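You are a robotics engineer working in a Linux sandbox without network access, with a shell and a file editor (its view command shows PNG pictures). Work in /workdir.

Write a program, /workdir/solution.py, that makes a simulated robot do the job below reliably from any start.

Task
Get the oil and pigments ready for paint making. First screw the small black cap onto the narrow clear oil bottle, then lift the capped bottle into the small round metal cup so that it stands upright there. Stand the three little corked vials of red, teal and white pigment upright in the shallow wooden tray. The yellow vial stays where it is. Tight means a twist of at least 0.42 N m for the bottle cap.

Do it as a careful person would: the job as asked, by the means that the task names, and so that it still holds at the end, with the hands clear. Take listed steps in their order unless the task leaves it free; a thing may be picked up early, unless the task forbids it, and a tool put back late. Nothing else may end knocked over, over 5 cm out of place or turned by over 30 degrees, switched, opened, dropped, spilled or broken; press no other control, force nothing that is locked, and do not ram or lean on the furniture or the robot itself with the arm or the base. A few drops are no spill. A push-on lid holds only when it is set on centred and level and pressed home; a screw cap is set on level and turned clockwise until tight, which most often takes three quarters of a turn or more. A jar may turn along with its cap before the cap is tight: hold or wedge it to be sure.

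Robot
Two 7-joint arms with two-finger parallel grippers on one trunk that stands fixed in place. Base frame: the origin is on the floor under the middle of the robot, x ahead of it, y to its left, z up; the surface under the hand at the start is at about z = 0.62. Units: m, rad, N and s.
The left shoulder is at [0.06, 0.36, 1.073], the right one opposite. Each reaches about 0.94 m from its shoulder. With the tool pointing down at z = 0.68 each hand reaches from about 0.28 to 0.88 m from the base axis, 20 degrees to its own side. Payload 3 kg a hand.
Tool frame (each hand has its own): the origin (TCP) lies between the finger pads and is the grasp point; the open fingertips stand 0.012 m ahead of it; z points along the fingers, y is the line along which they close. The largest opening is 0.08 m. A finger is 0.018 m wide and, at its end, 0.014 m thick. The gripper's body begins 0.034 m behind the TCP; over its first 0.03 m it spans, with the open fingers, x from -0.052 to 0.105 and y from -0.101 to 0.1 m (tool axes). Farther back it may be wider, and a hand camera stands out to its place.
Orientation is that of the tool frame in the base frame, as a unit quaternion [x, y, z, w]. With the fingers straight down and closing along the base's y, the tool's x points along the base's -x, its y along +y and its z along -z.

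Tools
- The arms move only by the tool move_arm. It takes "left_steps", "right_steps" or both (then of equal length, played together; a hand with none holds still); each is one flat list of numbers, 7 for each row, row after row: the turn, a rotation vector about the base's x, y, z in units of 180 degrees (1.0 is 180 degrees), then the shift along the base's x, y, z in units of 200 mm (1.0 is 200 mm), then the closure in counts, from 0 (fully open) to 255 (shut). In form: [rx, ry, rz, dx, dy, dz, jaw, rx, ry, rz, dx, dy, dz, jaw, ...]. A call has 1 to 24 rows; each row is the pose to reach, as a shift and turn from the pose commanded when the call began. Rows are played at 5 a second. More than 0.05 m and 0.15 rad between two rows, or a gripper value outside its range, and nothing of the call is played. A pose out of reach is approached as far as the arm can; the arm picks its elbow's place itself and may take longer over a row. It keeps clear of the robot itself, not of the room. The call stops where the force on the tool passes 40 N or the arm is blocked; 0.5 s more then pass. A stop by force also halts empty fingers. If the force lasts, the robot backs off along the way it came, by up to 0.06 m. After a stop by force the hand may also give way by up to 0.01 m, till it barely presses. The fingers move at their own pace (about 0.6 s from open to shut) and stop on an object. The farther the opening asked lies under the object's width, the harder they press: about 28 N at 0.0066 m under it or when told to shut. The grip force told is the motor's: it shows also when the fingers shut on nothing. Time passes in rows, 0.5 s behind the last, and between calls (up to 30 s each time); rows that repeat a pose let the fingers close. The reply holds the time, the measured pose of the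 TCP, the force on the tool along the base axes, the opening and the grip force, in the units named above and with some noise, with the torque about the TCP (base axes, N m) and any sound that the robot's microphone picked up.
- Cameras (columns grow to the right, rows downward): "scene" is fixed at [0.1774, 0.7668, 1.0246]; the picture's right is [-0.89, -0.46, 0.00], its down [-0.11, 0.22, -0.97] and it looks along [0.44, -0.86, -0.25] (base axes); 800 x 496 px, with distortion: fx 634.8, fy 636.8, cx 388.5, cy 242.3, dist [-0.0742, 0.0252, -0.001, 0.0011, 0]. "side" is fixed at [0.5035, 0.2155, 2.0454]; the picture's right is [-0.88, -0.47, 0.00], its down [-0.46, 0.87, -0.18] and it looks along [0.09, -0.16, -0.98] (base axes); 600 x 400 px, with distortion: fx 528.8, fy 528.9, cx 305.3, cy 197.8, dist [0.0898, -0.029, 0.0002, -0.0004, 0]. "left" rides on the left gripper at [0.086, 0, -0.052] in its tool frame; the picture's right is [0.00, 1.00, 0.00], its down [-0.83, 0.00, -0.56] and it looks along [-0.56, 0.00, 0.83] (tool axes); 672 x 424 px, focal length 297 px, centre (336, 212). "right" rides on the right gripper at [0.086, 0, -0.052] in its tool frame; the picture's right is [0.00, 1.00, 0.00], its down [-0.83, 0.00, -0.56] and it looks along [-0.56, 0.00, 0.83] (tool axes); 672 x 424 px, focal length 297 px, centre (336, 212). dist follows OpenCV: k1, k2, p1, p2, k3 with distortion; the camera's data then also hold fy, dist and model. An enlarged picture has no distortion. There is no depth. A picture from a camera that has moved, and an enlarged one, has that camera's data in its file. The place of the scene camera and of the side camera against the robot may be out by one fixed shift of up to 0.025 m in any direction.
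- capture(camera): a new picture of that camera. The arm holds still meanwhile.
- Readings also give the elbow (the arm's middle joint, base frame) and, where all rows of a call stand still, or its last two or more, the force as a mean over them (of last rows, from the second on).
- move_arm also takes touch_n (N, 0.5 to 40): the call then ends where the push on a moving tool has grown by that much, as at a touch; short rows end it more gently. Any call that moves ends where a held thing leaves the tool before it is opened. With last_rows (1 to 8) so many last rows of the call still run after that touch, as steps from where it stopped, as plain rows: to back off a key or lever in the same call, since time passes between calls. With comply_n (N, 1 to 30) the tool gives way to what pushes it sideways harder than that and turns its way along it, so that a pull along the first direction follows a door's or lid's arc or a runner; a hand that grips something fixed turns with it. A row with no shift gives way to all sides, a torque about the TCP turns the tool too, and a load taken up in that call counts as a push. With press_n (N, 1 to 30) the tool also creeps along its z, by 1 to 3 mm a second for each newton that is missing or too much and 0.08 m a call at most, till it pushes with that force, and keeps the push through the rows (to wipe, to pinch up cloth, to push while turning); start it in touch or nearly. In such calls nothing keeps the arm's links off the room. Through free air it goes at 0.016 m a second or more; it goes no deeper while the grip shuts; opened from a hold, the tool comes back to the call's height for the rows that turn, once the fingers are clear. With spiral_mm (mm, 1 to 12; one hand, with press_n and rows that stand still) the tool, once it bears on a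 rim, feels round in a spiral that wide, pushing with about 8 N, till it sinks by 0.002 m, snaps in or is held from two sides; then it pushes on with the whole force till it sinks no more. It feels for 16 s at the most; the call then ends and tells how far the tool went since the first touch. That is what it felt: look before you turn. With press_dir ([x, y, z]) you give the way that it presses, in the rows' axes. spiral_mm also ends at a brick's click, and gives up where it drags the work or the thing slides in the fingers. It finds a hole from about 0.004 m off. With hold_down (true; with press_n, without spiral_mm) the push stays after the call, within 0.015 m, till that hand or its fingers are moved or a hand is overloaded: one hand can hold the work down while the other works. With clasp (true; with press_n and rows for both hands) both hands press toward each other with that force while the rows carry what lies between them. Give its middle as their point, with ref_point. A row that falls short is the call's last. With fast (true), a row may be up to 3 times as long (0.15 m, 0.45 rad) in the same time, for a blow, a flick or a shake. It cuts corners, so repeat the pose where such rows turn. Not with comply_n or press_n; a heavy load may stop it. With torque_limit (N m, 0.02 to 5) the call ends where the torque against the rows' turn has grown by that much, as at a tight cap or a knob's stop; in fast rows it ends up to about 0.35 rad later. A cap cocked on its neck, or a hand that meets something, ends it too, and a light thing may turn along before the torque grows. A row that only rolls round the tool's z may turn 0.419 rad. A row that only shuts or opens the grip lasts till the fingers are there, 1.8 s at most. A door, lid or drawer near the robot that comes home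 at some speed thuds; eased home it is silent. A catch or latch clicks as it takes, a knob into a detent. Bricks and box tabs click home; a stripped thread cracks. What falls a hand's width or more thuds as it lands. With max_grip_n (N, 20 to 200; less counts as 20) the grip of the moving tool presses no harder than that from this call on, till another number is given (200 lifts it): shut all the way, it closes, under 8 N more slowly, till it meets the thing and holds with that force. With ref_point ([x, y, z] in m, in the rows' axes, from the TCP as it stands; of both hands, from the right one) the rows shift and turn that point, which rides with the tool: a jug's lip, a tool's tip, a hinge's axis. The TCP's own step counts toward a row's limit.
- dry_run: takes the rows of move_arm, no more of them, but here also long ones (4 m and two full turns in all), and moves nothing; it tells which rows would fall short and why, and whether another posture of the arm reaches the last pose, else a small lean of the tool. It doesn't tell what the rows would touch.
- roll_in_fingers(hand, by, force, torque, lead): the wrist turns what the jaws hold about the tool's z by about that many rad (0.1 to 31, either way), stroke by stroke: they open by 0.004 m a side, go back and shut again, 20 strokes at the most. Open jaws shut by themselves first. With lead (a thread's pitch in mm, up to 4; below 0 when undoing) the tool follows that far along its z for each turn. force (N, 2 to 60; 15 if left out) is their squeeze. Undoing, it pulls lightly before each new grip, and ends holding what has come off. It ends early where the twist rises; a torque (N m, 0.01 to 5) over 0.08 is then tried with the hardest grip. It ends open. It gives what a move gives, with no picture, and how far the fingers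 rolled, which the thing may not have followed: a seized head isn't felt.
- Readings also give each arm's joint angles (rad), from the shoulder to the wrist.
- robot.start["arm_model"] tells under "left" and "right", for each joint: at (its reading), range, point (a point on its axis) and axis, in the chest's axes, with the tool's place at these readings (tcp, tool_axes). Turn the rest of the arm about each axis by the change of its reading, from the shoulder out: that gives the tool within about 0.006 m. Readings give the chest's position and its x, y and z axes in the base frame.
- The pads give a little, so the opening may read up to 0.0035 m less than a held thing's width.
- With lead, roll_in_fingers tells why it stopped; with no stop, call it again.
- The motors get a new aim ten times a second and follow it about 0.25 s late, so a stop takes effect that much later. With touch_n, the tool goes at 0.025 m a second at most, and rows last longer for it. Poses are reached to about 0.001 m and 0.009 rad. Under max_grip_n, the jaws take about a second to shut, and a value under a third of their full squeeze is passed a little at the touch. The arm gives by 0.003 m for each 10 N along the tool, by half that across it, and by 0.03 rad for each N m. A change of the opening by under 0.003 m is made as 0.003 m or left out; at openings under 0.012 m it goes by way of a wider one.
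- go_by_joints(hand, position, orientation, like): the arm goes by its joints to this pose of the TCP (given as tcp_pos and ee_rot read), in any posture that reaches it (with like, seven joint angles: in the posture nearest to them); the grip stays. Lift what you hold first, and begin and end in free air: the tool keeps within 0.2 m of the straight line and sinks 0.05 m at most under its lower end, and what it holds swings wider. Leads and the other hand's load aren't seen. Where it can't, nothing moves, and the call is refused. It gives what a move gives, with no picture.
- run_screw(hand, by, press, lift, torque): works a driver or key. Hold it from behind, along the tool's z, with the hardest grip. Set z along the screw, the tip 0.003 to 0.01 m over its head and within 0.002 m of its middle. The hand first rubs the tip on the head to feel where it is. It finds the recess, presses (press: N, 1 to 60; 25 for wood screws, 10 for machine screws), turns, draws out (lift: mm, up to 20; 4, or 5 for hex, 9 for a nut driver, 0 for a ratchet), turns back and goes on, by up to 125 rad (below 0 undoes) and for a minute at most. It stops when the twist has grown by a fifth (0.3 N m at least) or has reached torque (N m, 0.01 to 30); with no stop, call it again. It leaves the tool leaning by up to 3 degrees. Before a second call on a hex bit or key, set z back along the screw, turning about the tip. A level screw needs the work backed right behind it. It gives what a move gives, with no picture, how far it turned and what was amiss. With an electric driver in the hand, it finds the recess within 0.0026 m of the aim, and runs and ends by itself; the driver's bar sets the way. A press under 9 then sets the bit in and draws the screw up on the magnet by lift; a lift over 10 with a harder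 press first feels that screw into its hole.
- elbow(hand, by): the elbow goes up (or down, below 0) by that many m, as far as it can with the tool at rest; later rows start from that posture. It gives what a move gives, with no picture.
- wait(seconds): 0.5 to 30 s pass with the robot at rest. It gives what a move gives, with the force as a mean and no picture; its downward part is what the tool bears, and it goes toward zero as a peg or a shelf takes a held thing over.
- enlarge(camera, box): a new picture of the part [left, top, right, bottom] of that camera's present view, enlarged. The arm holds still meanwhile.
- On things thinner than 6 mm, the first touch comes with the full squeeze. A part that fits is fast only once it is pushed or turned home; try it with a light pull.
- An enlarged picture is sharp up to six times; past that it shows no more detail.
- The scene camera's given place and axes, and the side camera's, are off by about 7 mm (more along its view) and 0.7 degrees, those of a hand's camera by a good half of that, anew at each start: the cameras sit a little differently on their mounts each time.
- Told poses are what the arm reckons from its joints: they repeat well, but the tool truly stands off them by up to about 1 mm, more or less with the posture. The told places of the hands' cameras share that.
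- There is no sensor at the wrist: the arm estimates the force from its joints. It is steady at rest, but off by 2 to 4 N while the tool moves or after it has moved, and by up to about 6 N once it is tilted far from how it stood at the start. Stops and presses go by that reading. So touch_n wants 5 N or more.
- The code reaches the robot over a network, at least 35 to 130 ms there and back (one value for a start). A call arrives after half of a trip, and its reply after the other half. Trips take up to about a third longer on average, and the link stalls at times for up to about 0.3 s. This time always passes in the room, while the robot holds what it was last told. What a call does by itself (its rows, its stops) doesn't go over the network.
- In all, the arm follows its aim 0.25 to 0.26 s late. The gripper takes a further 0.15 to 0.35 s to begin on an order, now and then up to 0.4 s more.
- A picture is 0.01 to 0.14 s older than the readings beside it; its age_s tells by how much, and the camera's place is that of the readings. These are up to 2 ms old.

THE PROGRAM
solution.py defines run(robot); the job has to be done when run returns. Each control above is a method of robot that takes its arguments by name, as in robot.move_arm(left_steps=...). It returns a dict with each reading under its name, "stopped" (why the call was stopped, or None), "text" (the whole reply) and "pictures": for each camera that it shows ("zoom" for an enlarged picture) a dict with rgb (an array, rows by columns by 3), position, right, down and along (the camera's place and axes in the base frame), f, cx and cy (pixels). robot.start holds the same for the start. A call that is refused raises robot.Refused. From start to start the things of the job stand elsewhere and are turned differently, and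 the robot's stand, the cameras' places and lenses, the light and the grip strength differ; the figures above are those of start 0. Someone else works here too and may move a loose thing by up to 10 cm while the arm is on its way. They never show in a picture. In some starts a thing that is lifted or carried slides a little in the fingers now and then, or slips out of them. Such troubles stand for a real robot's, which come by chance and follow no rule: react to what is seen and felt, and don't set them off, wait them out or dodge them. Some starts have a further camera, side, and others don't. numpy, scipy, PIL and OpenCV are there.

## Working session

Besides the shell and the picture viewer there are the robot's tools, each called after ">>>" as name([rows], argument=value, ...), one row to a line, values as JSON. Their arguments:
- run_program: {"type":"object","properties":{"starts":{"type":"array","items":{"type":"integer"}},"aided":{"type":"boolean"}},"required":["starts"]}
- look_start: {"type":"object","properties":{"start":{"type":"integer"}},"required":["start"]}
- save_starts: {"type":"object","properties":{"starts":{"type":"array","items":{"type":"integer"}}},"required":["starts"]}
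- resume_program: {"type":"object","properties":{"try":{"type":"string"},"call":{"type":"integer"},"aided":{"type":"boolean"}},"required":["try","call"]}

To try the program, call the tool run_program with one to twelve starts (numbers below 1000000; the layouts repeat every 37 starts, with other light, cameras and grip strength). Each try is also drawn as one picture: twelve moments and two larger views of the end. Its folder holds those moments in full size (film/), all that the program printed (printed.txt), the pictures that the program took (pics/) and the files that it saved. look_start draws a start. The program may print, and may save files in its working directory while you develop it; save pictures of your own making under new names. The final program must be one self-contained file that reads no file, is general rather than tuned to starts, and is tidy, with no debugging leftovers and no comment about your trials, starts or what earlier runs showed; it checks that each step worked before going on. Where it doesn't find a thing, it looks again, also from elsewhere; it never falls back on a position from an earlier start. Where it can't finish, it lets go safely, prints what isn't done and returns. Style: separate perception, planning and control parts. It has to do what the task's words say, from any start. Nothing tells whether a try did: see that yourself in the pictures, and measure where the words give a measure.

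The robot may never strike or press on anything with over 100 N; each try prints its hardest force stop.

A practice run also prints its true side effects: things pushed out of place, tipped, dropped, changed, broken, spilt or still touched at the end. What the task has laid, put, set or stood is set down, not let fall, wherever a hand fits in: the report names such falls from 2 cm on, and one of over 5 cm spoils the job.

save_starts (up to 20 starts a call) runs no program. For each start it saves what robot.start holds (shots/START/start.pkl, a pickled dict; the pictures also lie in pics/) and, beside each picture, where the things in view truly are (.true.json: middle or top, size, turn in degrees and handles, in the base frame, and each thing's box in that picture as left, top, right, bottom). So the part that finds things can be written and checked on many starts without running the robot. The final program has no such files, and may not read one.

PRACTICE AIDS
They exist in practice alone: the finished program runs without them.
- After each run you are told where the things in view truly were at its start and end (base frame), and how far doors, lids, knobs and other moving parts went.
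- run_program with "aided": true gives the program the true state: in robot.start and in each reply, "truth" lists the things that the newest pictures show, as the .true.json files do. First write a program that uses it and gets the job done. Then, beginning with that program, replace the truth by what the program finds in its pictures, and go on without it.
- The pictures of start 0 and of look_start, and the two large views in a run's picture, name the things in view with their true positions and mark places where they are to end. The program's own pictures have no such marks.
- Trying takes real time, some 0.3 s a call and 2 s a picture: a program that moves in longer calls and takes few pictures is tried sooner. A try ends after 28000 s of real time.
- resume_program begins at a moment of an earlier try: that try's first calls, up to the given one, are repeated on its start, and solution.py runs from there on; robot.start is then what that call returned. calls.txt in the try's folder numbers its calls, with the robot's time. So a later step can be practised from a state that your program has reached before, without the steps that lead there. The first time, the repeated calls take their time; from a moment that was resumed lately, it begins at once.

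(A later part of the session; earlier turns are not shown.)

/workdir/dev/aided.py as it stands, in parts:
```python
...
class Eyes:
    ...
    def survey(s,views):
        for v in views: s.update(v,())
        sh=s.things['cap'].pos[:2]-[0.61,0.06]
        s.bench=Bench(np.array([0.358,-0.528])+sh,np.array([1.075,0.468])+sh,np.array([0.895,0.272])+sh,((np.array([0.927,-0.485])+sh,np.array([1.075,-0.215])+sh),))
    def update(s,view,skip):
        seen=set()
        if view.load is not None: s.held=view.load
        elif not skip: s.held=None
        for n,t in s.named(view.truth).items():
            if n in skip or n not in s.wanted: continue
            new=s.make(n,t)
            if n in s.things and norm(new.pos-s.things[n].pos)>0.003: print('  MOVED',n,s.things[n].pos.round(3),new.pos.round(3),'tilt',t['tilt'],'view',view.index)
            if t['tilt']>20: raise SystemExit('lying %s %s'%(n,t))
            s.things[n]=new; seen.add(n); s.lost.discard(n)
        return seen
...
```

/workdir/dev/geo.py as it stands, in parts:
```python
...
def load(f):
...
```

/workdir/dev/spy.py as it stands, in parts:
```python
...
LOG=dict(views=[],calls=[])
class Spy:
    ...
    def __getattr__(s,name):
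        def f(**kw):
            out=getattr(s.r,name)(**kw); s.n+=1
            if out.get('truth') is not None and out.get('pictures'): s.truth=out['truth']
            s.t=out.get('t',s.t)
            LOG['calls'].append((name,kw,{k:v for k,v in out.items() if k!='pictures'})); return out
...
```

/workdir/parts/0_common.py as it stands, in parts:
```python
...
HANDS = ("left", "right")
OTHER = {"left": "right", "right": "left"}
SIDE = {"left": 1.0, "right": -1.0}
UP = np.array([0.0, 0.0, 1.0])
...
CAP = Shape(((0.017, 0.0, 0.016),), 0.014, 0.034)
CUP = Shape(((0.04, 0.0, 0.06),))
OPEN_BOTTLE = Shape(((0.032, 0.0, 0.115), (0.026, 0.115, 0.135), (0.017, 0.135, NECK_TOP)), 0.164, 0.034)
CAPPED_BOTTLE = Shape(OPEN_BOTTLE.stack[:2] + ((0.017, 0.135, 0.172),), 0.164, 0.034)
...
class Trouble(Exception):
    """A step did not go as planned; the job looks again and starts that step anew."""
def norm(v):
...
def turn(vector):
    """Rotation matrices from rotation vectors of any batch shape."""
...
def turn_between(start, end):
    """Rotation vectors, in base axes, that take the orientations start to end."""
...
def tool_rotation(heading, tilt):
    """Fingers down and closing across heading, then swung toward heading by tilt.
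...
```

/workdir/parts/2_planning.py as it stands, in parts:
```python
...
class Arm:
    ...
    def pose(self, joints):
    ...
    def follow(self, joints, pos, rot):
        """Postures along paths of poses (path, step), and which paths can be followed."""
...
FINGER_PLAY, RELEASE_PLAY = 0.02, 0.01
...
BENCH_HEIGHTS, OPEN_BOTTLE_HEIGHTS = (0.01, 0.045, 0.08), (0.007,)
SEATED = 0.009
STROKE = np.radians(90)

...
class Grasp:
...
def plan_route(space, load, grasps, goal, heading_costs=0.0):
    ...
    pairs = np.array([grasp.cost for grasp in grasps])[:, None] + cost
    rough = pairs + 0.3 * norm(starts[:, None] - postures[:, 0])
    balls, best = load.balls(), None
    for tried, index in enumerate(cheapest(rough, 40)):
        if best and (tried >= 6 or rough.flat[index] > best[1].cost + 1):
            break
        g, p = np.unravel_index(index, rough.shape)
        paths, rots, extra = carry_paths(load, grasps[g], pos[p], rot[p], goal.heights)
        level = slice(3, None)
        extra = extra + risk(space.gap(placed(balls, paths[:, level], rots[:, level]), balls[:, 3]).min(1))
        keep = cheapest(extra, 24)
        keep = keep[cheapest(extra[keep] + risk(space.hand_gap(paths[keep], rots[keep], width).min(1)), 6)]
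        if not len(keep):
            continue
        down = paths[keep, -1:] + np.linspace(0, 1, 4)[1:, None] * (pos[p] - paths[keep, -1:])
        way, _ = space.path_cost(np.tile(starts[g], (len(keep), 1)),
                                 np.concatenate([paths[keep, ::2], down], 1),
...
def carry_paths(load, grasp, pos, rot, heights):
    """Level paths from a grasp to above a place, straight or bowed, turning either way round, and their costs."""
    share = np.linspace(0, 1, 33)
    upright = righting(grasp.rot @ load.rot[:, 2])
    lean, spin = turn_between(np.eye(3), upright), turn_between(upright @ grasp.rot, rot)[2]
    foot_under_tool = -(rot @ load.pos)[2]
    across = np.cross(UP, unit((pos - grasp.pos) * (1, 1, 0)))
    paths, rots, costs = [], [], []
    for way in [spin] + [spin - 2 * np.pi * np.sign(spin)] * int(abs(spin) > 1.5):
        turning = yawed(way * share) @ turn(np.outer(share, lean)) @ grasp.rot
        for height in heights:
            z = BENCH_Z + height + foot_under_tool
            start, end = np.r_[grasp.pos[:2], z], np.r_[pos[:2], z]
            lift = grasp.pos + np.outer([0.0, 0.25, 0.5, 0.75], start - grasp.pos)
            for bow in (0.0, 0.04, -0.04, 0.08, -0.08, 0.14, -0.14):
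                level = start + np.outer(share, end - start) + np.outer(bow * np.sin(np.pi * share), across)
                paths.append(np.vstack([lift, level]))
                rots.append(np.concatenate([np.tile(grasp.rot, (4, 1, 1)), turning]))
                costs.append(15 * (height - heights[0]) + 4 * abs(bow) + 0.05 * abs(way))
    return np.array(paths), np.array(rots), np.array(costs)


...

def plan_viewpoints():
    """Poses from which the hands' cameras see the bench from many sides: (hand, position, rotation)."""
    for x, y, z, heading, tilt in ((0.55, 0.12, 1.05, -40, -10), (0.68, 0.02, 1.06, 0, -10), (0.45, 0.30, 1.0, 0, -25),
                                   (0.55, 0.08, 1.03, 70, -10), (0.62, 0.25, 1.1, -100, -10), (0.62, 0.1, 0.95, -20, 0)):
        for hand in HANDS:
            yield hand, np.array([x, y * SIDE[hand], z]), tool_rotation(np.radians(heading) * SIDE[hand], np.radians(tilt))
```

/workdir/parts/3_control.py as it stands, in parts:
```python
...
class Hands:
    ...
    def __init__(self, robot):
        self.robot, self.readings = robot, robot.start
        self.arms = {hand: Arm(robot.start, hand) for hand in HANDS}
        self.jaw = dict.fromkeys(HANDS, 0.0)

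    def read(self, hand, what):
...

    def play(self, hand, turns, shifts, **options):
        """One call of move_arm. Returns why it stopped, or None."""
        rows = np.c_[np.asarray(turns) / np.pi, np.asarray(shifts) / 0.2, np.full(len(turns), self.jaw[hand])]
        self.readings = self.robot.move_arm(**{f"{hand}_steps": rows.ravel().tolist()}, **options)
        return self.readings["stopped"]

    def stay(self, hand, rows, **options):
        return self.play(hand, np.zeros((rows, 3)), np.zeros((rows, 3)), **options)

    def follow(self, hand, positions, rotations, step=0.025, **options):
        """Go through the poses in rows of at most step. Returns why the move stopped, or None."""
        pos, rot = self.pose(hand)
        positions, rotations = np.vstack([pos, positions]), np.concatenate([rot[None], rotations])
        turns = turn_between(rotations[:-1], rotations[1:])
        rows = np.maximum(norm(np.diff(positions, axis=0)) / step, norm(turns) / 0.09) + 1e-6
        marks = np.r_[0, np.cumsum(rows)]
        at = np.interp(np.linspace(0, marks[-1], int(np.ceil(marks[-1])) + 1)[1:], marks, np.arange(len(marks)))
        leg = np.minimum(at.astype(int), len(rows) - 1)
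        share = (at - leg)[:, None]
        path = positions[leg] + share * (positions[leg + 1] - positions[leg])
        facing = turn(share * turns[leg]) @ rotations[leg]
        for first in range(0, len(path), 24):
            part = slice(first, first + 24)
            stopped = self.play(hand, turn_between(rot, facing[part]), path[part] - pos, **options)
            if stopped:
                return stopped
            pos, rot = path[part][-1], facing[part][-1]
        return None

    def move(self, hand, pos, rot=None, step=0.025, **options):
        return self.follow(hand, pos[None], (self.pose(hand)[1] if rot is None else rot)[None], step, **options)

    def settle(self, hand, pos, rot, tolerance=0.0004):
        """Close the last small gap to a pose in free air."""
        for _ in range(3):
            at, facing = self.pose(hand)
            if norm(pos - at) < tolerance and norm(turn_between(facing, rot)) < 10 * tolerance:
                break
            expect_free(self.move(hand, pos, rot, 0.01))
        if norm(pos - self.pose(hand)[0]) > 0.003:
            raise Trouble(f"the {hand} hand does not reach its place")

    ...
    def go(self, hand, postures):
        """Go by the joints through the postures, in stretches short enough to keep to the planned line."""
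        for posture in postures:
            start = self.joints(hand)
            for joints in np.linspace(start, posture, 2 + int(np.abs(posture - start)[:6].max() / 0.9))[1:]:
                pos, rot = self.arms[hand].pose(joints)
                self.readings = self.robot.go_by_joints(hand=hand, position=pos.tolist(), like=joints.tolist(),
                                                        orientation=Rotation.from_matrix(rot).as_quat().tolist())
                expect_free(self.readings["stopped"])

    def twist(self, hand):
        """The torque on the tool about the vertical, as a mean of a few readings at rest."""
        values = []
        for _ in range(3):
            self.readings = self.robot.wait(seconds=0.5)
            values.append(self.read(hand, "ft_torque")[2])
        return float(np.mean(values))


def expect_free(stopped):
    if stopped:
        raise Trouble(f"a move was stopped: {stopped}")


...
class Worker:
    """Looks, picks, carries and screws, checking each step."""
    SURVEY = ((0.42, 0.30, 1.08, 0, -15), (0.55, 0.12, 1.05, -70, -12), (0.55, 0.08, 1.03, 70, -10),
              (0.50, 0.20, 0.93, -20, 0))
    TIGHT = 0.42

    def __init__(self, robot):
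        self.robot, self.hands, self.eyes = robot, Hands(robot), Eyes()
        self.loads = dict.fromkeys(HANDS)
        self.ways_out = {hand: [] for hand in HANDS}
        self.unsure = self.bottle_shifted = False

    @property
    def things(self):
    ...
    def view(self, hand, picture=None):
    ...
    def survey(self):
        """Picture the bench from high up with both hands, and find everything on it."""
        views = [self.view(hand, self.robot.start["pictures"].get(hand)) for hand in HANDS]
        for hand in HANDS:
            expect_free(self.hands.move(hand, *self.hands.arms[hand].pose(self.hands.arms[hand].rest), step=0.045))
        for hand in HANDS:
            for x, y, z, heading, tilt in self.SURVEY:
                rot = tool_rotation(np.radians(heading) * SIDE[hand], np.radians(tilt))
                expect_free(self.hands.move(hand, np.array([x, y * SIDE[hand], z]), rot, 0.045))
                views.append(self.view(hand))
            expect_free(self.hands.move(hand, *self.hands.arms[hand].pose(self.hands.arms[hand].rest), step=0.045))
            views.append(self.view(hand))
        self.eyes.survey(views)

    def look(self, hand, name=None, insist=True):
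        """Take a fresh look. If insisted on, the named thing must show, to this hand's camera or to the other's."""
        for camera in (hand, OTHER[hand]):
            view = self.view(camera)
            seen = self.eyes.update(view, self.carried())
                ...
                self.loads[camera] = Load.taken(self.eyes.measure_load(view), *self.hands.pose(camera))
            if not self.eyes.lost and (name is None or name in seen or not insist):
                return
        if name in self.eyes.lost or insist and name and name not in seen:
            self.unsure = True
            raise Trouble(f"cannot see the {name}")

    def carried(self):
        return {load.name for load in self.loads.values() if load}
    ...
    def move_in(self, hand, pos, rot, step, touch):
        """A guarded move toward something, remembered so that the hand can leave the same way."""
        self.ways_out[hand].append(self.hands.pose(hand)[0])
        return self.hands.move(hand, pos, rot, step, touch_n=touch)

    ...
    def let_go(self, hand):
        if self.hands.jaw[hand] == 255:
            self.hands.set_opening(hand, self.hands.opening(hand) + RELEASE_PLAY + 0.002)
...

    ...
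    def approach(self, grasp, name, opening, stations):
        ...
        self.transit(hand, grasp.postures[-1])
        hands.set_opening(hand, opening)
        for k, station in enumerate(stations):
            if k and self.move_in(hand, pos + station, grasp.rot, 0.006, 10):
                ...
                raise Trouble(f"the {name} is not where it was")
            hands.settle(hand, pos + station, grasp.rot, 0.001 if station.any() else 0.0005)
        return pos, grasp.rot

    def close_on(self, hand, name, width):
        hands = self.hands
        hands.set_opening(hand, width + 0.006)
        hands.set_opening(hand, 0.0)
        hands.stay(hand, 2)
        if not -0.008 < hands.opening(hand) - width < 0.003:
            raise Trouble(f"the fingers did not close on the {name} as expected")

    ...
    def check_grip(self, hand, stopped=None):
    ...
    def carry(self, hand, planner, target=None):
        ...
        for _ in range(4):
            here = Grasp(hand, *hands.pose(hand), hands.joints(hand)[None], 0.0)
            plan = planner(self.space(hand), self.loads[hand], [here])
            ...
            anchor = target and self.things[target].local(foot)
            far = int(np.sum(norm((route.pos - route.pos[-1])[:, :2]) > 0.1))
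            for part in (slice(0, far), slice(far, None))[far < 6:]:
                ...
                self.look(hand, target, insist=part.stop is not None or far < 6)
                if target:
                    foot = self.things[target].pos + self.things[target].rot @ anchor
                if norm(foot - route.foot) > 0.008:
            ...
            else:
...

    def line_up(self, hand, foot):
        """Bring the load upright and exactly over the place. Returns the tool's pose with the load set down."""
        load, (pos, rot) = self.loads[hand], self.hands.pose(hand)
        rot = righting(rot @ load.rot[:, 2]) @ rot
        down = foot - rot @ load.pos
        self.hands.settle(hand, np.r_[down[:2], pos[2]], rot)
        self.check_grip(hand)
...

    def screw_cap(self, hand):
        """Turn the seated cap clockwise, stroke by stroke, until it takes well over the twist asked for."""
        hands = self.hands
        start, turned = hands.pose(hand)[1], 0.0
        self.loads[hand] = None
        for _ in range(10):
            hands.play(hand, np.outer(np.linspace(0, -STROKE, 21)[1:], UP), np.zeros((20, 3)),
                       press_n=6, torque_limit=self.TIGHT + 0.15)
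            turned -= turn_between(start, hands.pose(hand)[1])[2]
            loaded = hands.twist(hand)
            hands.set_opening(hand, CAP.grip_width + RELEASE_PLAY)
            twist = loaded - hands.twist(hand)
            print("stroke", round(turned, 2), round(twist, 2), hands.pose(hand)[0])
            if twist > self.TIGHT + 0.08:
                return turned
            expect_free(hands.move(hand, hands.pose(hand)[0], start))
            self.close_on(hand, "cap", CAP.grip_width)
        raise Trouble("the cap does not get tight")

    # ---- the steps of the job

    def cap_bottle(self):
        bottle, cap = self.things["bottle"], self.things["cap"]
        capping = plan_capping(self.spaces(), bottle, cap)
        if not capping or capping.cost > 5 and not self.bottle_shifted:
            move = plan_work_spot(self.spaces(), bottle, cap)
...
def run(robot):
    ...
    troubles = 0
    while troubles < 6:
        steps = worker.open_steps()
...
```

View /workdir/pics/m.png

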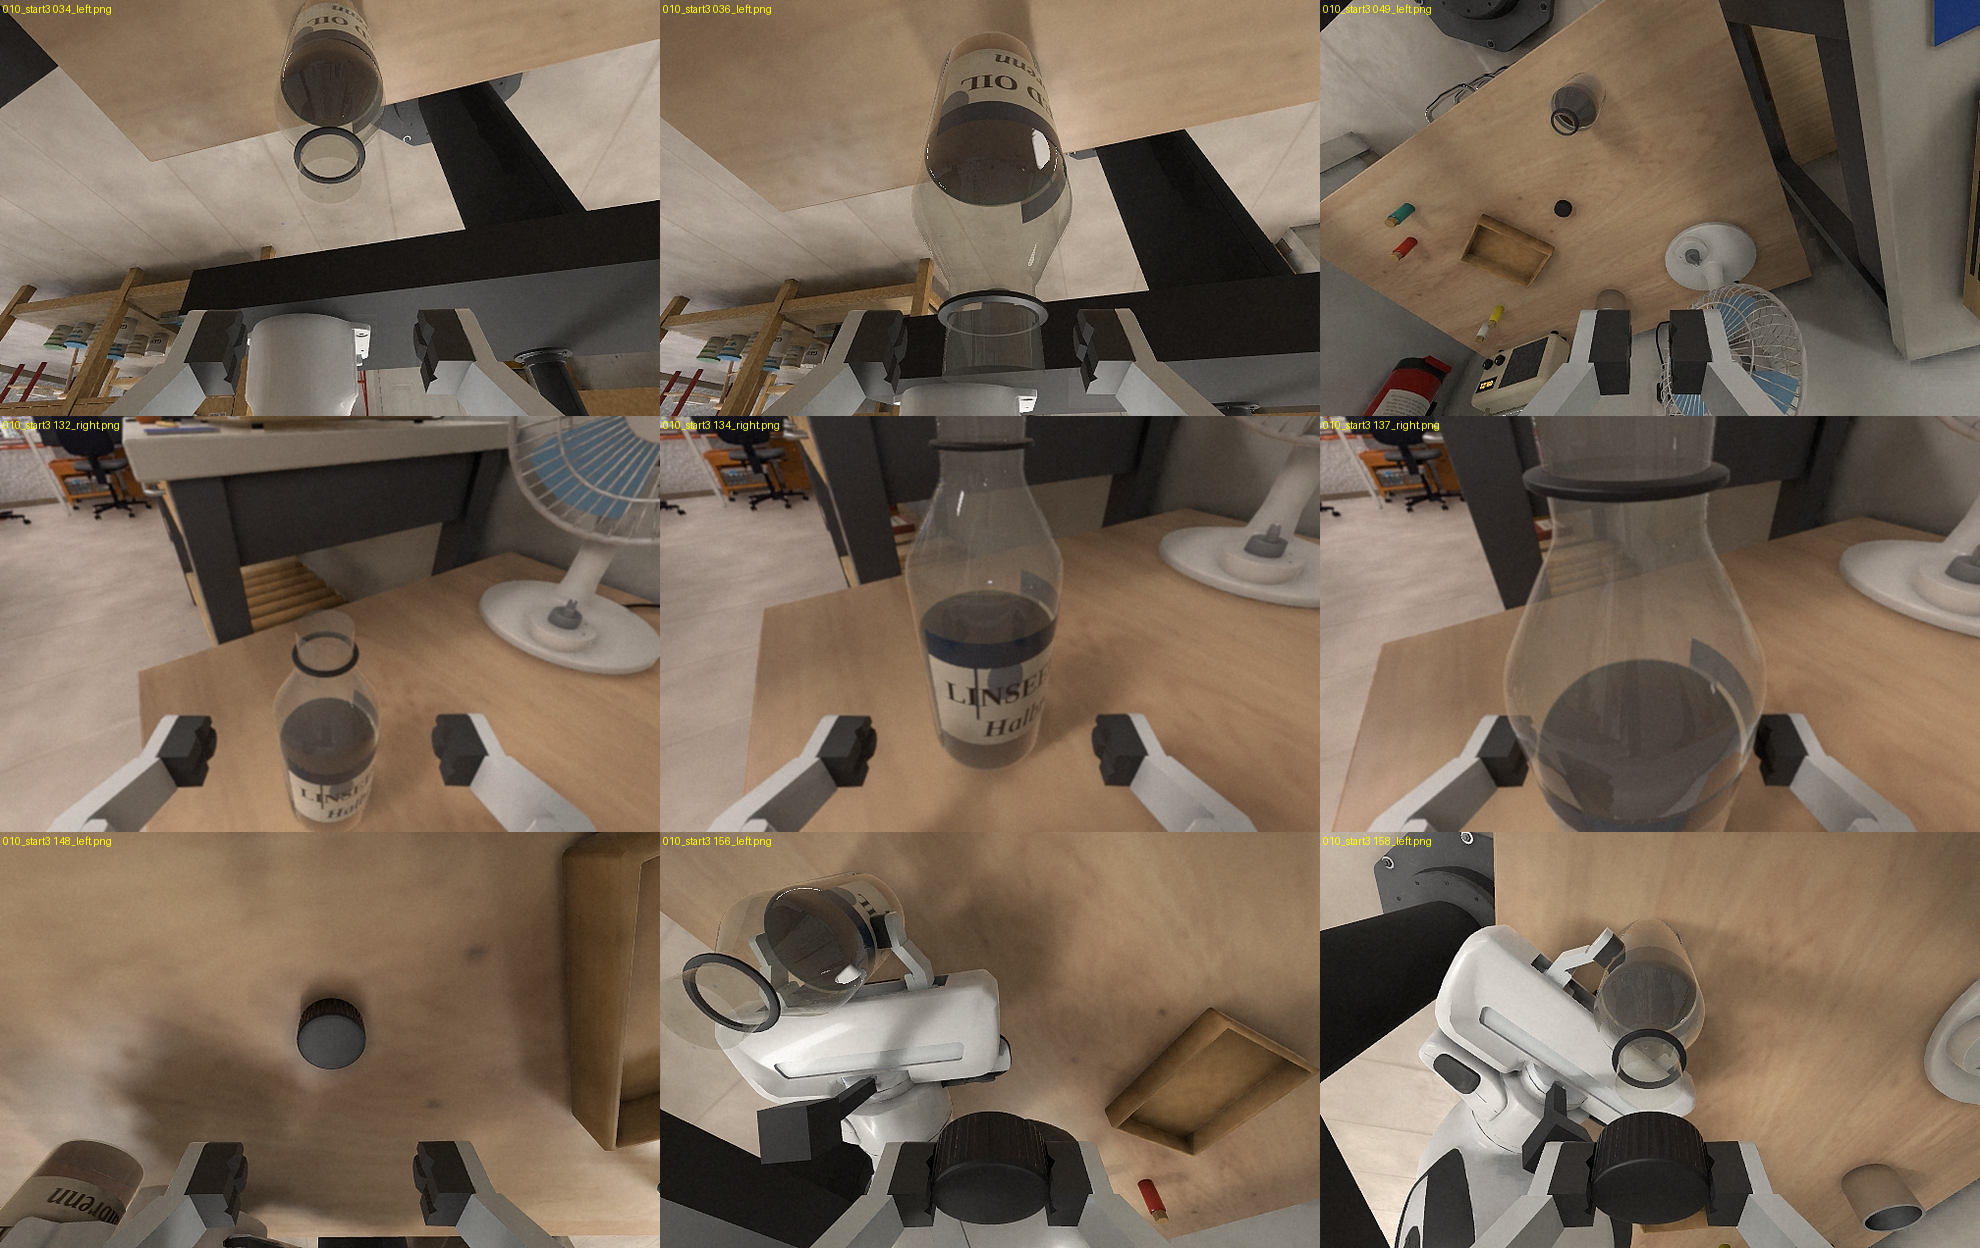

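```bash
cd /workdir
python3 - <<'E'
p='/workdir/parts/3_control.py'; s=open(p).read()
def rep(a,b):
    global s
    assert s.count(a)>=1,a
    s=s.replace(a,b)
def between(a,b,new):
    global s
    i=s.index(a); j=s.index(b,i); s=s[:i]+new+s[j:]
rep("        self.jaw = dict.fromkeys(HANDS, 0.0)\n","        self.jaw = dict.fromkeys(HANDS, self.WIDEST)\n        self.aim = {hand: self.pose(hand) for hand in HANDS}\n")
between("    def play(","    def stay(",'''    def play(self, hand, turns, shifts, **options):
        """One call of move_arm. Returns why it stopped, or None."""
        counts = np.clip(255 * (1 - self.jaw[hand] / self.WIDEST), 0, 255)
        rows = np.c_[np.divide(turns, np.pi), np.divide(shifts, 0.2), np.full(len(turns), counts)]
        self.readings = self.robot.move_arm(**{f"{hand}_steps": rows.ravel().tolist()}, **options)
        pos, rot = self.aim[hand]
        off_course = self.readings["stopped"] or "press_n" in options or "out of reach" in self.readings["text"]
        self.aim[hand] = self.pose(hand) if off_course else (pos + shifts[-1], turn(turns[-1]) @ rot)
        return self.readings["stopped"]

''')
rep("""        pos, rot = self.pose(hand)
        positions, rotations = np.vstack""","""        pos, rot = self.aim[hand]
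        positions, rotations = np.vstack""")
rep("""            stopped = self.play(hand, turn_between(rot, facing[part]), path[part] - pos, **options)
            if stopped:
                return stopped
            pos, rot = path[part][-1], facing[part][-1]
""","""            pos, rot = self.aim[hand]
            if norm(path[first] - pos) > 0.05 or norm(turn_between(rot, facing[first])) > 0.15:
                return "the way is out of reach"
            stopped = self.play(hand, turn_between(rot, facing[part]), path[part] - pos, **options)
            if stopped:
                return stopped
""")
rep("(self.pose(hand)[1] if rot is None else rot)","(self.aim[hand][1] if rot is None else rot)")
between("    def settle(","    def go(",'''    def settle(self, hand, pos, rot, tolerance):
        """Close the last small gap to a pose in free air, aiming past it by what the arm lags."""
        for _ in range(2):
            (at, facing), (aim_pos, aim_rot) = self.pose(hand), self.aim[hand]
            if norm((pos - at)[:2]) < tolerance and norm(pos - at) < 2 * tolerance and norm(turn_between(facing, rot)) < 0.012:
                return
            if norm(pos - aim_pos) < tolerance / 2:
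                expect_free(self.move(hand, aim_pos + 0.7 * (pos - at), rot, 0.01))
            else:
                expect_free(self.move(hand, pos, rot, 0.01))
        if norm(pos - self.pose(hand)[0]) > 0.004:
            raise Trouble(f"the {hand} hand does not reach its place")

    def set_opening(self, hand, width):
        self.jaw[hand] = width
        self.stay(hand, 1)

''')
rep("""                expect_free(self.readings["stopped"])

""","""                self.aim[hand] = self.pose(hand) if self.readings["stopped"] else (pos, rot)
                expect_free(self.readings["stopped"])

""")
rep("np.abs(posture - start)[:6].max() / 0.9","np.abs(posture - start)[:6].max() / 1.2")
between("    def twist(","def expect_free",'''    def twist(self, hand):
        """The torque about the vertical between that hand and the other, as both of them feel it."""
        return (self.read(hand, "ft_torque")[2] - self.read(OTHER[hand], "ft_torque")[2]) / 2


''')
rep("""    SURVEY = ((0.42, 0.30, 1.08, 0, -15), (0.55, 0.12, 1.05, -70, -12), (0.55, 0.08, 1.03, 70, -10),
              (0.50, 0.20, 0.93, -20, 0))
""","""    SURVEY = ((0.55, 0.08, 1.03, 45, -15), (0.52, 0.18, 0.93, -15, 0), (0.55, 0.12, 1.05, -70, -15))
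""")
between("        for hand in HANDS:\n            expect_free(self.hands.move(hand, *self.hands.arms","        self.eyes.survey(views)",'''        rests = {hand: arm.pose(arm.rest) for hand, arm in self.hands.arms.items()}
        expect_free(self.hands.move(HANDS[1], *rests[HANDS[1]], step=0.045))
        for hand in HANDS:
            for pos, rot in [viewpoint(hand, *place) for place in self.SURVEY] + [rests[hand]]:
                expect_free(self.hands.move(hand, pos, rot, 0.045))
                views.append(self.view(hand))
''')
rep("norm(turns) / 0.09","norm(turns) / min(0.14, 5 * step + 0.02)")
rep("self.ways_out[hand].append(self.hands.pose(hand)[0])","self.ways_out[hand].append(self.hands.aim[hand][0])")
rep("if self.hands.jaw[hand] == 255:","if self.hands.jaw[hand] == 0:")
rep("""        hands.set_opening(hand, opening)
        for k, station""","""        hands.jaw[hand] = opening
        for k, station""")
rep("0.001 if station.any() else 0.0005","0.003 if station.any() else 0.0008")
rep("""        hands.set_opening(hand, width + 0.006)
        hands.set_opening(hand, 0.0)
        hands.stay(hand, 2)
""","""        hands.set_opening(hand, 0.0)
""")
rep("""            here = Grasp(hand, *hands.pose(hand),""","""            here = Grasp(hand, *hands.aim[hand],""")
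between("            far = int(np.sum","                if target:\n",'''            self.check_grip(hand, hands.move(hand, route.pos[LIFT_STEPS], route.rot[LIFT_STEPS], 0.015))
            far = int(np.sum(norm((route.pos - route.pos[-1])[:, :2]) > 0.1))
            parts = [slice(LIFT_STEPS, far), slice(far, None)] if target and far > 2 * LIFT_STEPS else [slice(LIFT_STEPS, None)]
            unseen = True
            for part in parts:
                self.check_grip(hand, hands.follow(hand, route.pos[part], route.rot[part], 0.02))
                unseen &= not self.look(hand, target, insist=unseen and part is parts[-1])
''')
rep("""            if not self.eyes.lost and (name is None or name in seen or not insist):
                return
""","""            if not self.eyes.lost and (name is None or name in seen or not insist):
                return name in seen
""")
rep("""            raise Trouble(f"cannot see the {name}")
""","""            raise Trouble(f"cannot see the {name}")
        return name in seen
""")
rep("""        load, (pos, rot) = self.loads[hand], self.hands.pose(hand)
""","""        load, (pos, rot) = self.loads[hand], self.hands.aim[hand]
""")
rep("self.hands.settle(hand, np.r_[down[:2], pos[2]], rot)","self.hands.settle(hand, np.r_[down[:2], pos[2]], rot, 0.0006 if load.shape is CAP else 0.001)")
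between("    def screw_cap","    # ---- the steps",'''    def screw_cap(self, hand):
        """Turn the seated cap clockwise, stroke by stroke, until it takes well over the twist asked for."""
        hands = self.hands
        (seated, start), turned = hands.pose(hand), 0.0
        self.loads[hand] = None
        for stroke in range(10):
            slack = hands.twist(hand)
            stiff = hands.play(hand, np.outer(np.linspace(0, -STROKE, 15)[1:], UP), np.zeros((14, 3)),
                               press_n=4 if stroke else 6, torque_limit=0.3)
            for _ in range(12 if stiff else 0):
                if hands.twist(hand) - slack > self.TIGHT + 0.22 or turn_between(hands.pose(hand)[1], start)[2] > STROKE + 0.15:
                    break
                hands.play(hand, [-0.06 * UP], [np.zeros(3)])
                print("  step", round(hands.twist(hand) - slack, 2), end="")
            turned += turn_between(hands.pose(hand)[1], start)[2]
            loaded = hands.twist(hand)
            hands.set_opening(hand, CAP.grip_width + RELEASE_PLAY)
            print("stroke", round(turned, 2), round(loaded - hands.twist(hand), 2), hands.pose(hand)[0])
            if loaded - hands.twist(hand) > self.TIGHT + 0.1:
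                return turned
            expect_free(hands.move(hand, seated - PITCH * turned / (2 * np.pi) * UP, start))
            self.close_on(hand, "cap", CAP.grip_width)
        raise Trouble("the cap does not get tight")

''')
rep("    while troubles < 6:","    while troubles < 4:")
open(p,'w').write(s)
p='/workdir/parts/2_planning.py'; s=open(p).read()
rep("SEATED = 0.009\n","SEATED, PITCH = 0.009, 0.004\nLIFT_STEPS = 4\n")
rep("level = slice(3, None)","level = slice(LIFT_STEPS, None)")
rep("np.outer([0.0, 0.25, 0.5, 0.75], start - grasp.pos)","np.outer(np.arange(LIFT_STEPS) / LIFT_STEPS, start - grasp.pos)")
rep("np.tile(grasp.rot, (4, 1, 1))","np.tile(grasp.rot, (LIFT_STEPS, 1, 1))")
s=s[:s.index("def plan_viewpoints")]+'''def viewpoint(hand, x, y, z, heading, tilt):
    """A pose to look from, given for the left hand in metres and degrees, and mirrored for the right."""
    return np.array([x, y * SIDE[hand], z]), tool_rotation(np.radians(heading) * SIDE[hand], np.radians(tilt))


def plan_viewpoints():
    """Poses from which the hands' cameras see the bench from many sides: (hand, position, rotation)."""
    places = ((0.55, 0.12, 1.05, -40, -10), (0.68, 0.02, 1.06, 0, -10), (0.45, 0.30, 1.0, 0, -25),
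              (0.55, 0.08, 1.03, 70, -10), (0.62, 0.25, 1.1, -100, -10), (0.62, 0.1, 0.95, -20, 0))
    return [(hand, *viewpoint(hand, *place)) for hand in HANDS for place in places]
'''
open(p,'w').write(s)
p='/workdir/parts/0_common.py'; s=open(p).read()
rep("NECK_TOP)), 0.164, 0.034)","NECK_TOP)), 0.161, 0.028)")
open(p,'w').write(s)
p='/workdir/dev/aided.py'; s=open(p).read()
rep("        sh=s.things['cap']","        s.wanted.discard('yellow'); sh=s.things['cap']")
rep("n not in s.wanted: continue","n not in s.wanted and n!='yellow': continue")
open(p,'w').write(s)
p='/workdir/dev/spy.py'; s=open(p).read()
rep("out=getattr(s.r,name)(**kw); s.n+=1","w=time.time(); out=getattr(s.r,name)(**kw); s.n+=1; LOG.setdefault('real',[]).append(time.time()-w)")
open(p,'w').write(s)
E
cat dev/aided.py dev/spy.py > dev/aided_spy.py; python3 build.py aided_spy && python3 -c "import solution"
```

```text
1219 lines
```

>>> run_program(starts=[3,17,6,22], aided=true)

```text
start 3: the program ran to its end; ended at 310 s after 182 calls; force stops 0; side effects: none; picture: runs/011_start3/film.png
truly, at the start (base frame, m): linseed oil bottle middle [0.381, 0.236, 0.704], turned 20.0 degrees; medium cup middle [0.855, -0.015, 0.65], turned -115.0 degrees; pigment vial middle [0.468, -0.297, 0.648], turned 98.0 degrees; vial tray middle [0.594, -0.124, 0.635], turned 26.0 degrees; pigment vial middle [0.406, -0.223, 0.648], turned 150.0 degrees; pigment vial middle [0.773, -0.379, 0.648], turned -97.0 degrees; desk fan vanes middle [0.805, 0.257, 0.885], turned to 0.0 degrees (shut 0.0, open 180.0); bottle cap middle [0.56, 0.06, 0.628], turned 0.0 degrees
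truly, at the end (base frame, m): linseed oil bottle middle [0.855, -0.014, 0.712], turned -16.0 degrees; medium cup middle [0.855, -0.015, 0.65], turned -115.0 degrees; pigment vial middle [0.593, -0.156, 0.653], turned 98.0 degrees; vial tray middle [0.594, -0.124, 0.635], turned 26.0 degrees; pigment vial middle [0.575, -0.117, 0.653], turned 151.0 degrees; pigment vial middle [0.62, -0.112, 0.653], turned -51.0 degrees; blue paint swatch middle [0.443, 0.61, 0.852], turned -90.0 degrees; light box dimmer dial middle [0.516, 0.67, 0.895], turned to 0.0 degrees (shut 0.0, open 120.0); desk fan vanes middle [0.805, 0.257, 0.885], turned to 0.0 degrees (shut 0.0, open 180.0)
truly, parts that move: desk fan vanes turns from 0 (shut) to 180 (open) degrees: 0 at the start, 0 to 0 on the way, 0 at the end; desk fan speed dial turns from 0 (shut) to 120 (open) degrees: 0 at the start, 0 to 0 on the way, 0 at the end; light box dimmer dial turns from 0 (shut) to 120 (open) degrees: 0 at the start, 0 to 0 on the way, 0 at the end; top plan chest drawer slides from 0 (shut) to 613 (open) mm: 0 at the start, 0 to 0 on the way, 0 at the end; second plan chest drawer slides from 0 (shut) to 613 (open) mm: 0 at the start, 0 to 0 on the way, 0 at the end; third plan chest drawer slides from 0 (shut) to 613 (open) mm: 0 at the start, 0 to 0 on the way, 0 at the end; fourth plan chest drawer slides from 0 (shut) to 613 (open) mm: 0 at the start, 0 to 0 on the way, 0 at the end; radio volume knob turns from 0 (shut) to 270 (open) degrees: 0 at the start, 0 to 0 on the way, 0 at the end
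#17 t21 pick bottle left tilt15 [0.381 0.236 0.781] c0.9
  SLID bottle [-15.5   0.8   9. ] tilt 13 view 12
#25 t43 set_down left [0.44  0.234 0.62 ]
  MOVED bottle [0.44  0.234 0.62 ] [0.416 0.241 0.62 ] tilt 0 view 13
#30 t48 pick bottle left tilt0 [0.416 0.241 0.781] c0.5
#38 t68 set_down left [0.44  0.234 0.62 ]
#44 t76 hold_bottle right tilt-88 [0.437 0.231 0.688] c1.2
#55 t94 pick cap left tilt0 [0.56  0.06  0.634] c0.2
seat -0.0004049495082911747
stroke 1.57 0.02 [0.4391 0.2333 0.7916]
stroke 3.14 0.02 [0.4386 0.2336 0.7879]
  step 0.41  step 0.5  step 0.6  step 0.68stroke 4.65 0.72 [0.4393 0.2333 0.7885]
#88 t157 pick bottle right tilt30 [0.439 0.234 0.784] c1.0
#101 t180 set_down right [ 0.855 -0.015  0.631]
trouble: the bottle did not come to rest where it should
#107 t192 set_down right [ 0.74  -0.006  0.62 ]
#112 t201 pick bottle right tilt30 [ 0.74  -0.006  0.784] c1.0
#122 t214 set_down right [ 0.855 -0.015  0.631]
  MOVED bottle [ 0.855 -0.015  0.631] [ 0.855 -0.014  0.628] tilt 0 view 35
#127 t223 pick red right tilt0 [ 0.468 -0.297  0.655] c0.0
#139 t242 set_down right [ 0.594 -0.156  0.628]
  MOVED red [ 0.594 -0.156  0.628] [ 0.593 -0.156  0.625] tilt 0 view 40
#144 t250 pick teal right tilt0 [ 0.406 -0.223  0.655] c0.2
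#156 t268 set_down right [ 0.575 -0.118  0.628]
  MOVED teal [ 0.575 -0.118  0.628] [ 0.575 -0.117  0.625] tilt 0 view 45
#161 t276 pick white right tilt0 [ 0.773 -0.379  0.655] c0.0
#173 t296 set_down right [ 0.62  -0.111  0.628]
  MOVED white [ 0.62  -0.111  0.628] [ 0.62  -0.112  0.625] tilt 0 view 50
#178 t305 overview
END calls 182 views 53 sim 309 real 1252

start 17: the program ran to its end; ended at 268 s after 161 calls; force stops 0; side effects: none; picture: runs/011_start17/film.png
truly, at the start (base frame, m): linseed oil bottle middle [0.586, 0.182, 0.704], turned 146.0 degrees; medium cup middle [0.75, 0.06, 0.65], turned 0.0 degrees; pigment vial middle [0.638, -0.096, 0.648], turned -123.0 degrees; vial tray middle [0.852, -0.098, 0.635], turned -35.0 degrees; pigment vial middle [0.689, -0.371, 0.648], turned 42.0 degrees; pigment vial middle [0.699, -0.195, 0.648], turned 44.0 degrees; desk fan vanes middle [0.855, 0.257, 0.885], turned to 0.0 degrees (shut 0.0, open 180.0); pigment vial middle [0.79, -0.3, 0.648], turned 0.0 degrees; bottle cap middle [0.61, 0.06, 0.628], turned 0.0 degrees; desk fan speed dial middle [0.829, 0.248, 0.667], turned to 0.0 degrees (shut 0.0, open 120.0); radio volume knob middle [0.921, -0.402, 0.676], turned to 0.0 degrees (shut 0.0, open 270.0)
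truly, at the end (base frame, m): linseed oil bottle middle [0.749, 0.06, 0.712], turned 130.0 degrees; medium cup middle [0.75, 0.06, 0.65], turned 0.0 degrees; pigment vial middle [0.837, -0.121, 0.653], turned -168.0 degrees; vial tray middle [0.852, -0.098, 0.635], turned -35.0 degrees; pigment vial middle [0.809, -0.085, 0.653], turned 57.0 degrees; pigment vial middle [0.848, -0.079, 0.653], turned 75.0 degrees; blue paint swatch middle [0.493, 0.61, 0.852], turned -90.0 degrees
truly, parts that move: desk fan vanes turns from 0 (shut) to 180 (open) degrees: 0 at the start, 0 to 0 on the way, 0 at the end; desk fan speed dial turns from 0 (shut) to 120 (open) degrees: 0 at the start, 0 to 0 on the way, 0 at the end; radio volume knob turns from 0 (shut) to 270 (open) degrees: 0 at the start, 0 to 0 on the way, 0 at the end; top plan chest drawer slides from 0 (shut) to 613 (open) mm: 0 at the start, 0 to 0 on the way, 0 at the end; second plan chest drawer slides from 0 (shut) to 613 (open) mm: 0 at the start, 0 to 0 on the way, 0 at the end; third plan chest drawer slides from 0 (shut) to 613 (open) mm: 0 at the start, 0 to 0 on the way, 0 at the end; fourth plan chest drawer slides from 0 (shut) to 613 (open) mm: 0 at the start, 0 to 0 on the way, 0 at the end; radio tuning knob turns from 0 (shut) to 270 (open) degrees: 0 at the start, 0 to 0 on the way, 0 at the end
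#17 t21 hold_bottle left tilt-88 [0.583 0.185 0.688] c0.0
#25 t35 pick cap right tilt0 [0.61  0.06  0.634] c0.1
seat 0.009799959179998097
5]
the right tool went since the first touch: [0.0009, -0.0011, -0.0094]
chest position: [-0.0, -0.0, 1.0731]
chest axes: [[1.0, 0.0, 0.0], [0.0, 1.0, 0.0], [0.0, 0.0, 1.0]]
stopped in row 10 (right hand): it sank and bears again, or is held from two sides; the commanded pose is now the measured one
stroke 1.57 0.02 [0.5865 0.1822 0.7915]
stroke 3.15 0.02 [0.5861 0.1823 0.7871]
  step 0.43  step 0.57  step 0.57  step 0.54  step 0.62  step 0.66stroke 4.73 0.66 [0.5864 0.1828 0.7878]
#65 t111 pick bottle right tilt15 [0.586 0.182 0.784] c0.5
#76 t126 set_down right [0.75  0.06  0.631]
  MOVED bottle [0.75  0.06  0.631] [0.749 0.06  0.628] tilt 0 view 21
#81 t134 pick white right tilt-28 [ 0.697 -0.194  0.658] c1.2
#92 t154 set_down right [ 0.848 -0.078  0.628]
trouble: the white did not come to rest where it should
#99 t165 set_down right [ 0.71  -0.206  0.62 ]
#105 t175 pick white right tilt-28 [ 0.708 -0.205  0.658] c1.2
#115 t190 set_down right [ 0.848 -0.078  0.628]
  MOVED white [ 0.848 -0.078  0.628] [ 0.848 -0.079  0.625] tilt 0 view 32
#121 t199 pick red right tilt-38 [ 0.639 -0.1    0.66 ] c2.0
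#133 t224 set_down right [ 0.836 -0.121  0.628]
  MOVED red [ 0.836 -0.121  0.628] [ 0.837 -0.121  0.625] tilt 0 view 37
#138 t232 pick teal right tilt15 [ 0.689 -0.371  0.655] c0.5
#150 t253 set_down right [ 0.809 -0.085  0.628]
  MOVED teal [ 0.809 -0.085  0.628] [ 0.809 -0.085  0.625] tilt 0 view 42
#156 t262 overview
END calls 161 views 45 sim 268 real 976

start 6: the program ran to its end; ended at 258 s after 147 calls; force stops 0; side effects: none; picture: runs/011_start6/film.png
truly, at the start (base frame, m): linseed oil bottle middle [0.519, 0.197, 0.704], turned -11.0 degrees; medium cup middle [0.892, 0.048, 0.65], turned -94.0 degrees; pigment vial middle [0.515, -0.154, 0.648], turned -75.0 degrees; vial tray middle [0.695, -0.02, 0.635], turned -17.0 degrees; pigment vial middle [0.568, -0.127, 0.648], turned -132.0 degrees; pigment vial middle [0.847, -0.051, 0.648], turned 18.0 degrees; desk fan vanes middle [0.855, 0.307, 0.885], turned to 0.0 degrees (shut 0.0, open 180.0); bottle cap middle [0.61, 0.11, 0.628], turned 0.0 degrees; desk fan speed dial middle [0.829, 0.298, 0.667], turned to 0.0 degrees (shut 0.0, open 120.0); desk fan middle [0.895, 0.322, 0.819], turned -70.0 degrees
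truly, at the end (base frame, m): linseed oil bottle middle [0.892, 0.047, 0.712], turned -71.0 degrees; medium cup middle [0.892, 0.048, 0.65], turned -94.0 degrees; pigment vial middle [0.669, -0.012, 0.653], turned -59.0 degrees; vial tray middle [0.695, -0.02, 0.635], turned -17.0 degrees; pigment vial middle [0.701, -0.051, 0.653], turned -116.0 degrees; pigment vial middle [0.713, -0.011, 0.653], turned 32.0 degrees; track light switch middle [0.426, -0.784, 1.1], turned to -7.0 degrees (shut -7.0, open 7.0); studio light switch middle [0.38, -0.784, 1.1], turned to 7.0 degrees (shut -7.0, open 7.0)
truly, parts that move: desk fan vanes turns from 0 (shut) to 180 (open) degrees: 0 at the start, 0 to 0 on the way, 0 at the end; desk fan speed dial turns from 0 (shut) to 120 (open) degrees: 0 at the start, 0 to 0 on the way, 0 at the end; track light switch turns from -7 (shut) to 7 (open) degrees: -7 at the start, -7 to -7 on the way, -7 at the end; studio light switch turns from -7 (shut) to 7 (open) degrees: 7 at the start, 7 to 7 on the way, 7 at the end; top plan chest drawer slides from 0 (shut) to 613 (open) mm: 0 at the start, 0 to 0 on the way, 0 at the end; second plan chest drawer slides from 0 (shut) to 613 (open) mm: 0 at the start, 0 to 0 on the way, 0 at the end; third plan chest drawer slides from 0 (shut) to 613 (open) mm: 0 at the start, 0 to 0 on the way, 0 at the end; fourth plan chest drawer slides from 0 (shut) to 613 (open) mm: 0 at the start, 0 to 0 on the way, 0 at the end
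#17 t21 pick bottle left tilt0 [0.519 0.197 0.781] c0.0
#25 t46 set_down left [0.55  0.194 0.62 ]
#29 t51 hold_bottle left tilt-88 [0.548 0.198 0.688] c0.0
#37 t66 pick cap right tilt0 [0.61  0.11  0.634] c0.3
seat -0.00039951846592389817
stroke 1.57 0.02 [0.5494 0.1941 0.7916]
stroke 3.14 0.01 [0.5485 0.1937 0.787 ]
  step 0.38  step 0.51  step 0.64  step 0.74stroke 4.65 0.76 [0.549  0.1948 0.7879]
#69 t124 pick bottle left tilt-48 [0.548 0.189 0.786] c3.0
#81 t149 set_down left [0.892 0.048 0.631]
  MOVED bottle [0.892 0.048 0.631] [0.892 0.047 0.628] tilt 0 view 24
#89 t166 pick white right tilt-38 [ 0.843 -0.052  0.66 ] c4.2
#101 t183 set_down right [ 0.713 -0.011  0.628]
  MOVED white [ 0.713 -0.011  0.628] [ 0.713 -0.011  0.625] tilt 0 view 29
#106 t191 pick teal right tilt0 [ 0.568 -0.127  0.655] c0.0
#118 t211 set_down right [ 0.7   -0.051  0.628]
  MOVED teal [ 0.7   -0.051  0.628] [ 0.701 -0.051  0.625] tilt 0 view 34
#125 t226 pick red left tilt0 [ 0.515 -0.154  0.655] c0.0
#137 t245 set_down left [ 0.668 -0.012  0.628]
  MOVED red [ 0.668 -0.012  0.628] [ 0.669 -0.012  0.625] tilt 0 view 39
#142 t252 overview
END calls 147 views 42 sim 258 real 932

start 22: the program ran to its end; ended at 261 s after 152 calls; force stops 0; side effects: none; picture: runs/011_start22/film.png
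truly, at the start (base frame, m): linseed oil bottle middle [0.431, 0.181, 0.704], turned -109.0 degrees; medium cup middle [0.868, -0.005, 0.65], turned -2.0 degrees; pigment vial middle [0.475, -0.183, 0.648], turned -135.0 degrees; vial tray middle [0.715, -0.094, 0.635], turned 98.0 degrees; pigment vial middle [0.524, -0.019, 0.648], turned -119.0 degrees; pigment vial middle [0.582, -0.45, 0.648], turned 92.0 degrees; bottle cap middle [0.61, 0.11, 0.628], turned 0.0 degrees; desk fan vanes middle [0.855, 0.307, 0.885], turned to 0.0 degrees (shut 0.0, open 180.0); pigment vial middle [0.79, -0.25, 0.648], turned 0.0 degrees; desk fan speed dial middle [0.829, 0.298, 0.667], turned to 0.0 degrees (shut 0.0, open 120.0)
truly, at the end (base frame, m): linseed oil bottle middle [0.868, -0.005, 0.712], turned -161.0 degrees; medium cup middle [0.868, -0.005, 0.65], turned -2.0 degrees; pigment vial middle [0.731, -0.106, 0.653], turned -119.0 degrees; vial tray middle [0.715, -0.094, 0.635], turned 98.0 degrees; pigment vial middle [0.69, -0.112, 0.653], turned -133.0 degrees; pigment vial middle [0.711, -0.065, 0.653], turned 93.0 degrees; blue paint swatch middle [0.493, 0.66, 0.852], turned -90.0 degrees; track light switch middle [0.426, -0.784, 1.1], turned to -7.0 degrees (shut -7.0, open 7.0); studio light switch middle [0.38, -0.784, 1.1], turned to 7.0 degrees (shut -7.0, open 7.0)
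truly, parts that move: desk fan vanes turns from 0 (shut) to 180 (open) degrees: 0 at the start, 0 to 0 on the way, 0 at the end; desk fan speed dial turns from 0 (shut) to 120 (open) degrees: 0 at the start, 0 to 0 on the way, 0 at the end; studio light switch turns from -7 (shut) to 7 (open) degrees: 7 at the start, 7 to 7 on the way, 7 at the end; top plan chest drawer slides from 0 (shut) to 613 (open) mm: 0 at the start, 0 to 0 on the way, 0 at the end; second plan chest drawer slides from 0 (shut) to 613 (open) mm: 0 at the start, 0 to 0 on the way, 0 at the end; third plan chest drawer slides from 0 (shut) to 613 (open) mm: 0 at the start, 0 to 0 on the way, 0 at the end; fourth plan chest drawer slides from 0 (shut) to 613 (open) mm: 0 at the start, 0 to 0 on the way, 0 at the end; light box dimmer dial turns from 0 (shut) to 120 (open) degrees: 0 at the start, 0 to 0 on the way, 0 at the end
#17 t21 hold_bottle right tilt-88 [0.43  0.177 0.688] c0.1
#25 t36 pick cap left tilt0 [0.61  0.11  0.634] c0.1
seat -0.0003003060119342038
stroke 1.57 0.05 [0.4311 0.1812 0.7922]
stroke 3.14 0.02 [0.4308 0.1809 0.7896]
  step 0.35  step 0.56  step 0.61  step 0.52  step 0.52  step 0.72stroke 4.79 0.85 [0.4315 0.1811 0.7898]
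#59 t98 pick bottle right tilt45 [0.431 0.181 0.784] c2.0
#72 t124 set_down right [ 0.868 -0.005  0.631]
  MOVED bottle [ 0.868 -0.005  0.631] [ 0.868 -0.005  0.628] tilt 0 view 21
#77 t134 pick teal right tilt0 [ 0.524 -0.019  0.655] c0.0
#88 t151 set_down right [ 0.689 -0.112  0.628]
  MOVED teal [ 0.689 -0.112  0.628] [ 0.69  -0.112  0.625] tilt 0 view 26
#93 t159 pick red right tilt0 [ 0.475 -0.183  0.655] c0.0
#105 t179 set_down right [ 0.731 -0.106  0.628]
trouble: the red did not come to rest where it should
#111 t191 set_down right [ 0.59  -0.006  0.62 ]
#116 t200 pick red right tilt0 [ 0.591 -0.006  0.655] c0.0
#126 t215 set_down right [ 0.731 -0.106  0.628]
  MOVED red [ 0.731 -0.106  0.628] [ 0.731 -0.106  0.625] tilt 0 view 37
#131 t224 pick white right tilt0 [ 0.582 -0.45   0.655] c0.0
#143 t247 set_down right [ 0.711 -0.066  0.628]
  MOVED white [ 0.711 -0.066  0.628] [ 0.711 -0.065  0.625] tilt 0 view 42
#148 t256 overview
END calls 152 views 45 sim 261 real 929
```

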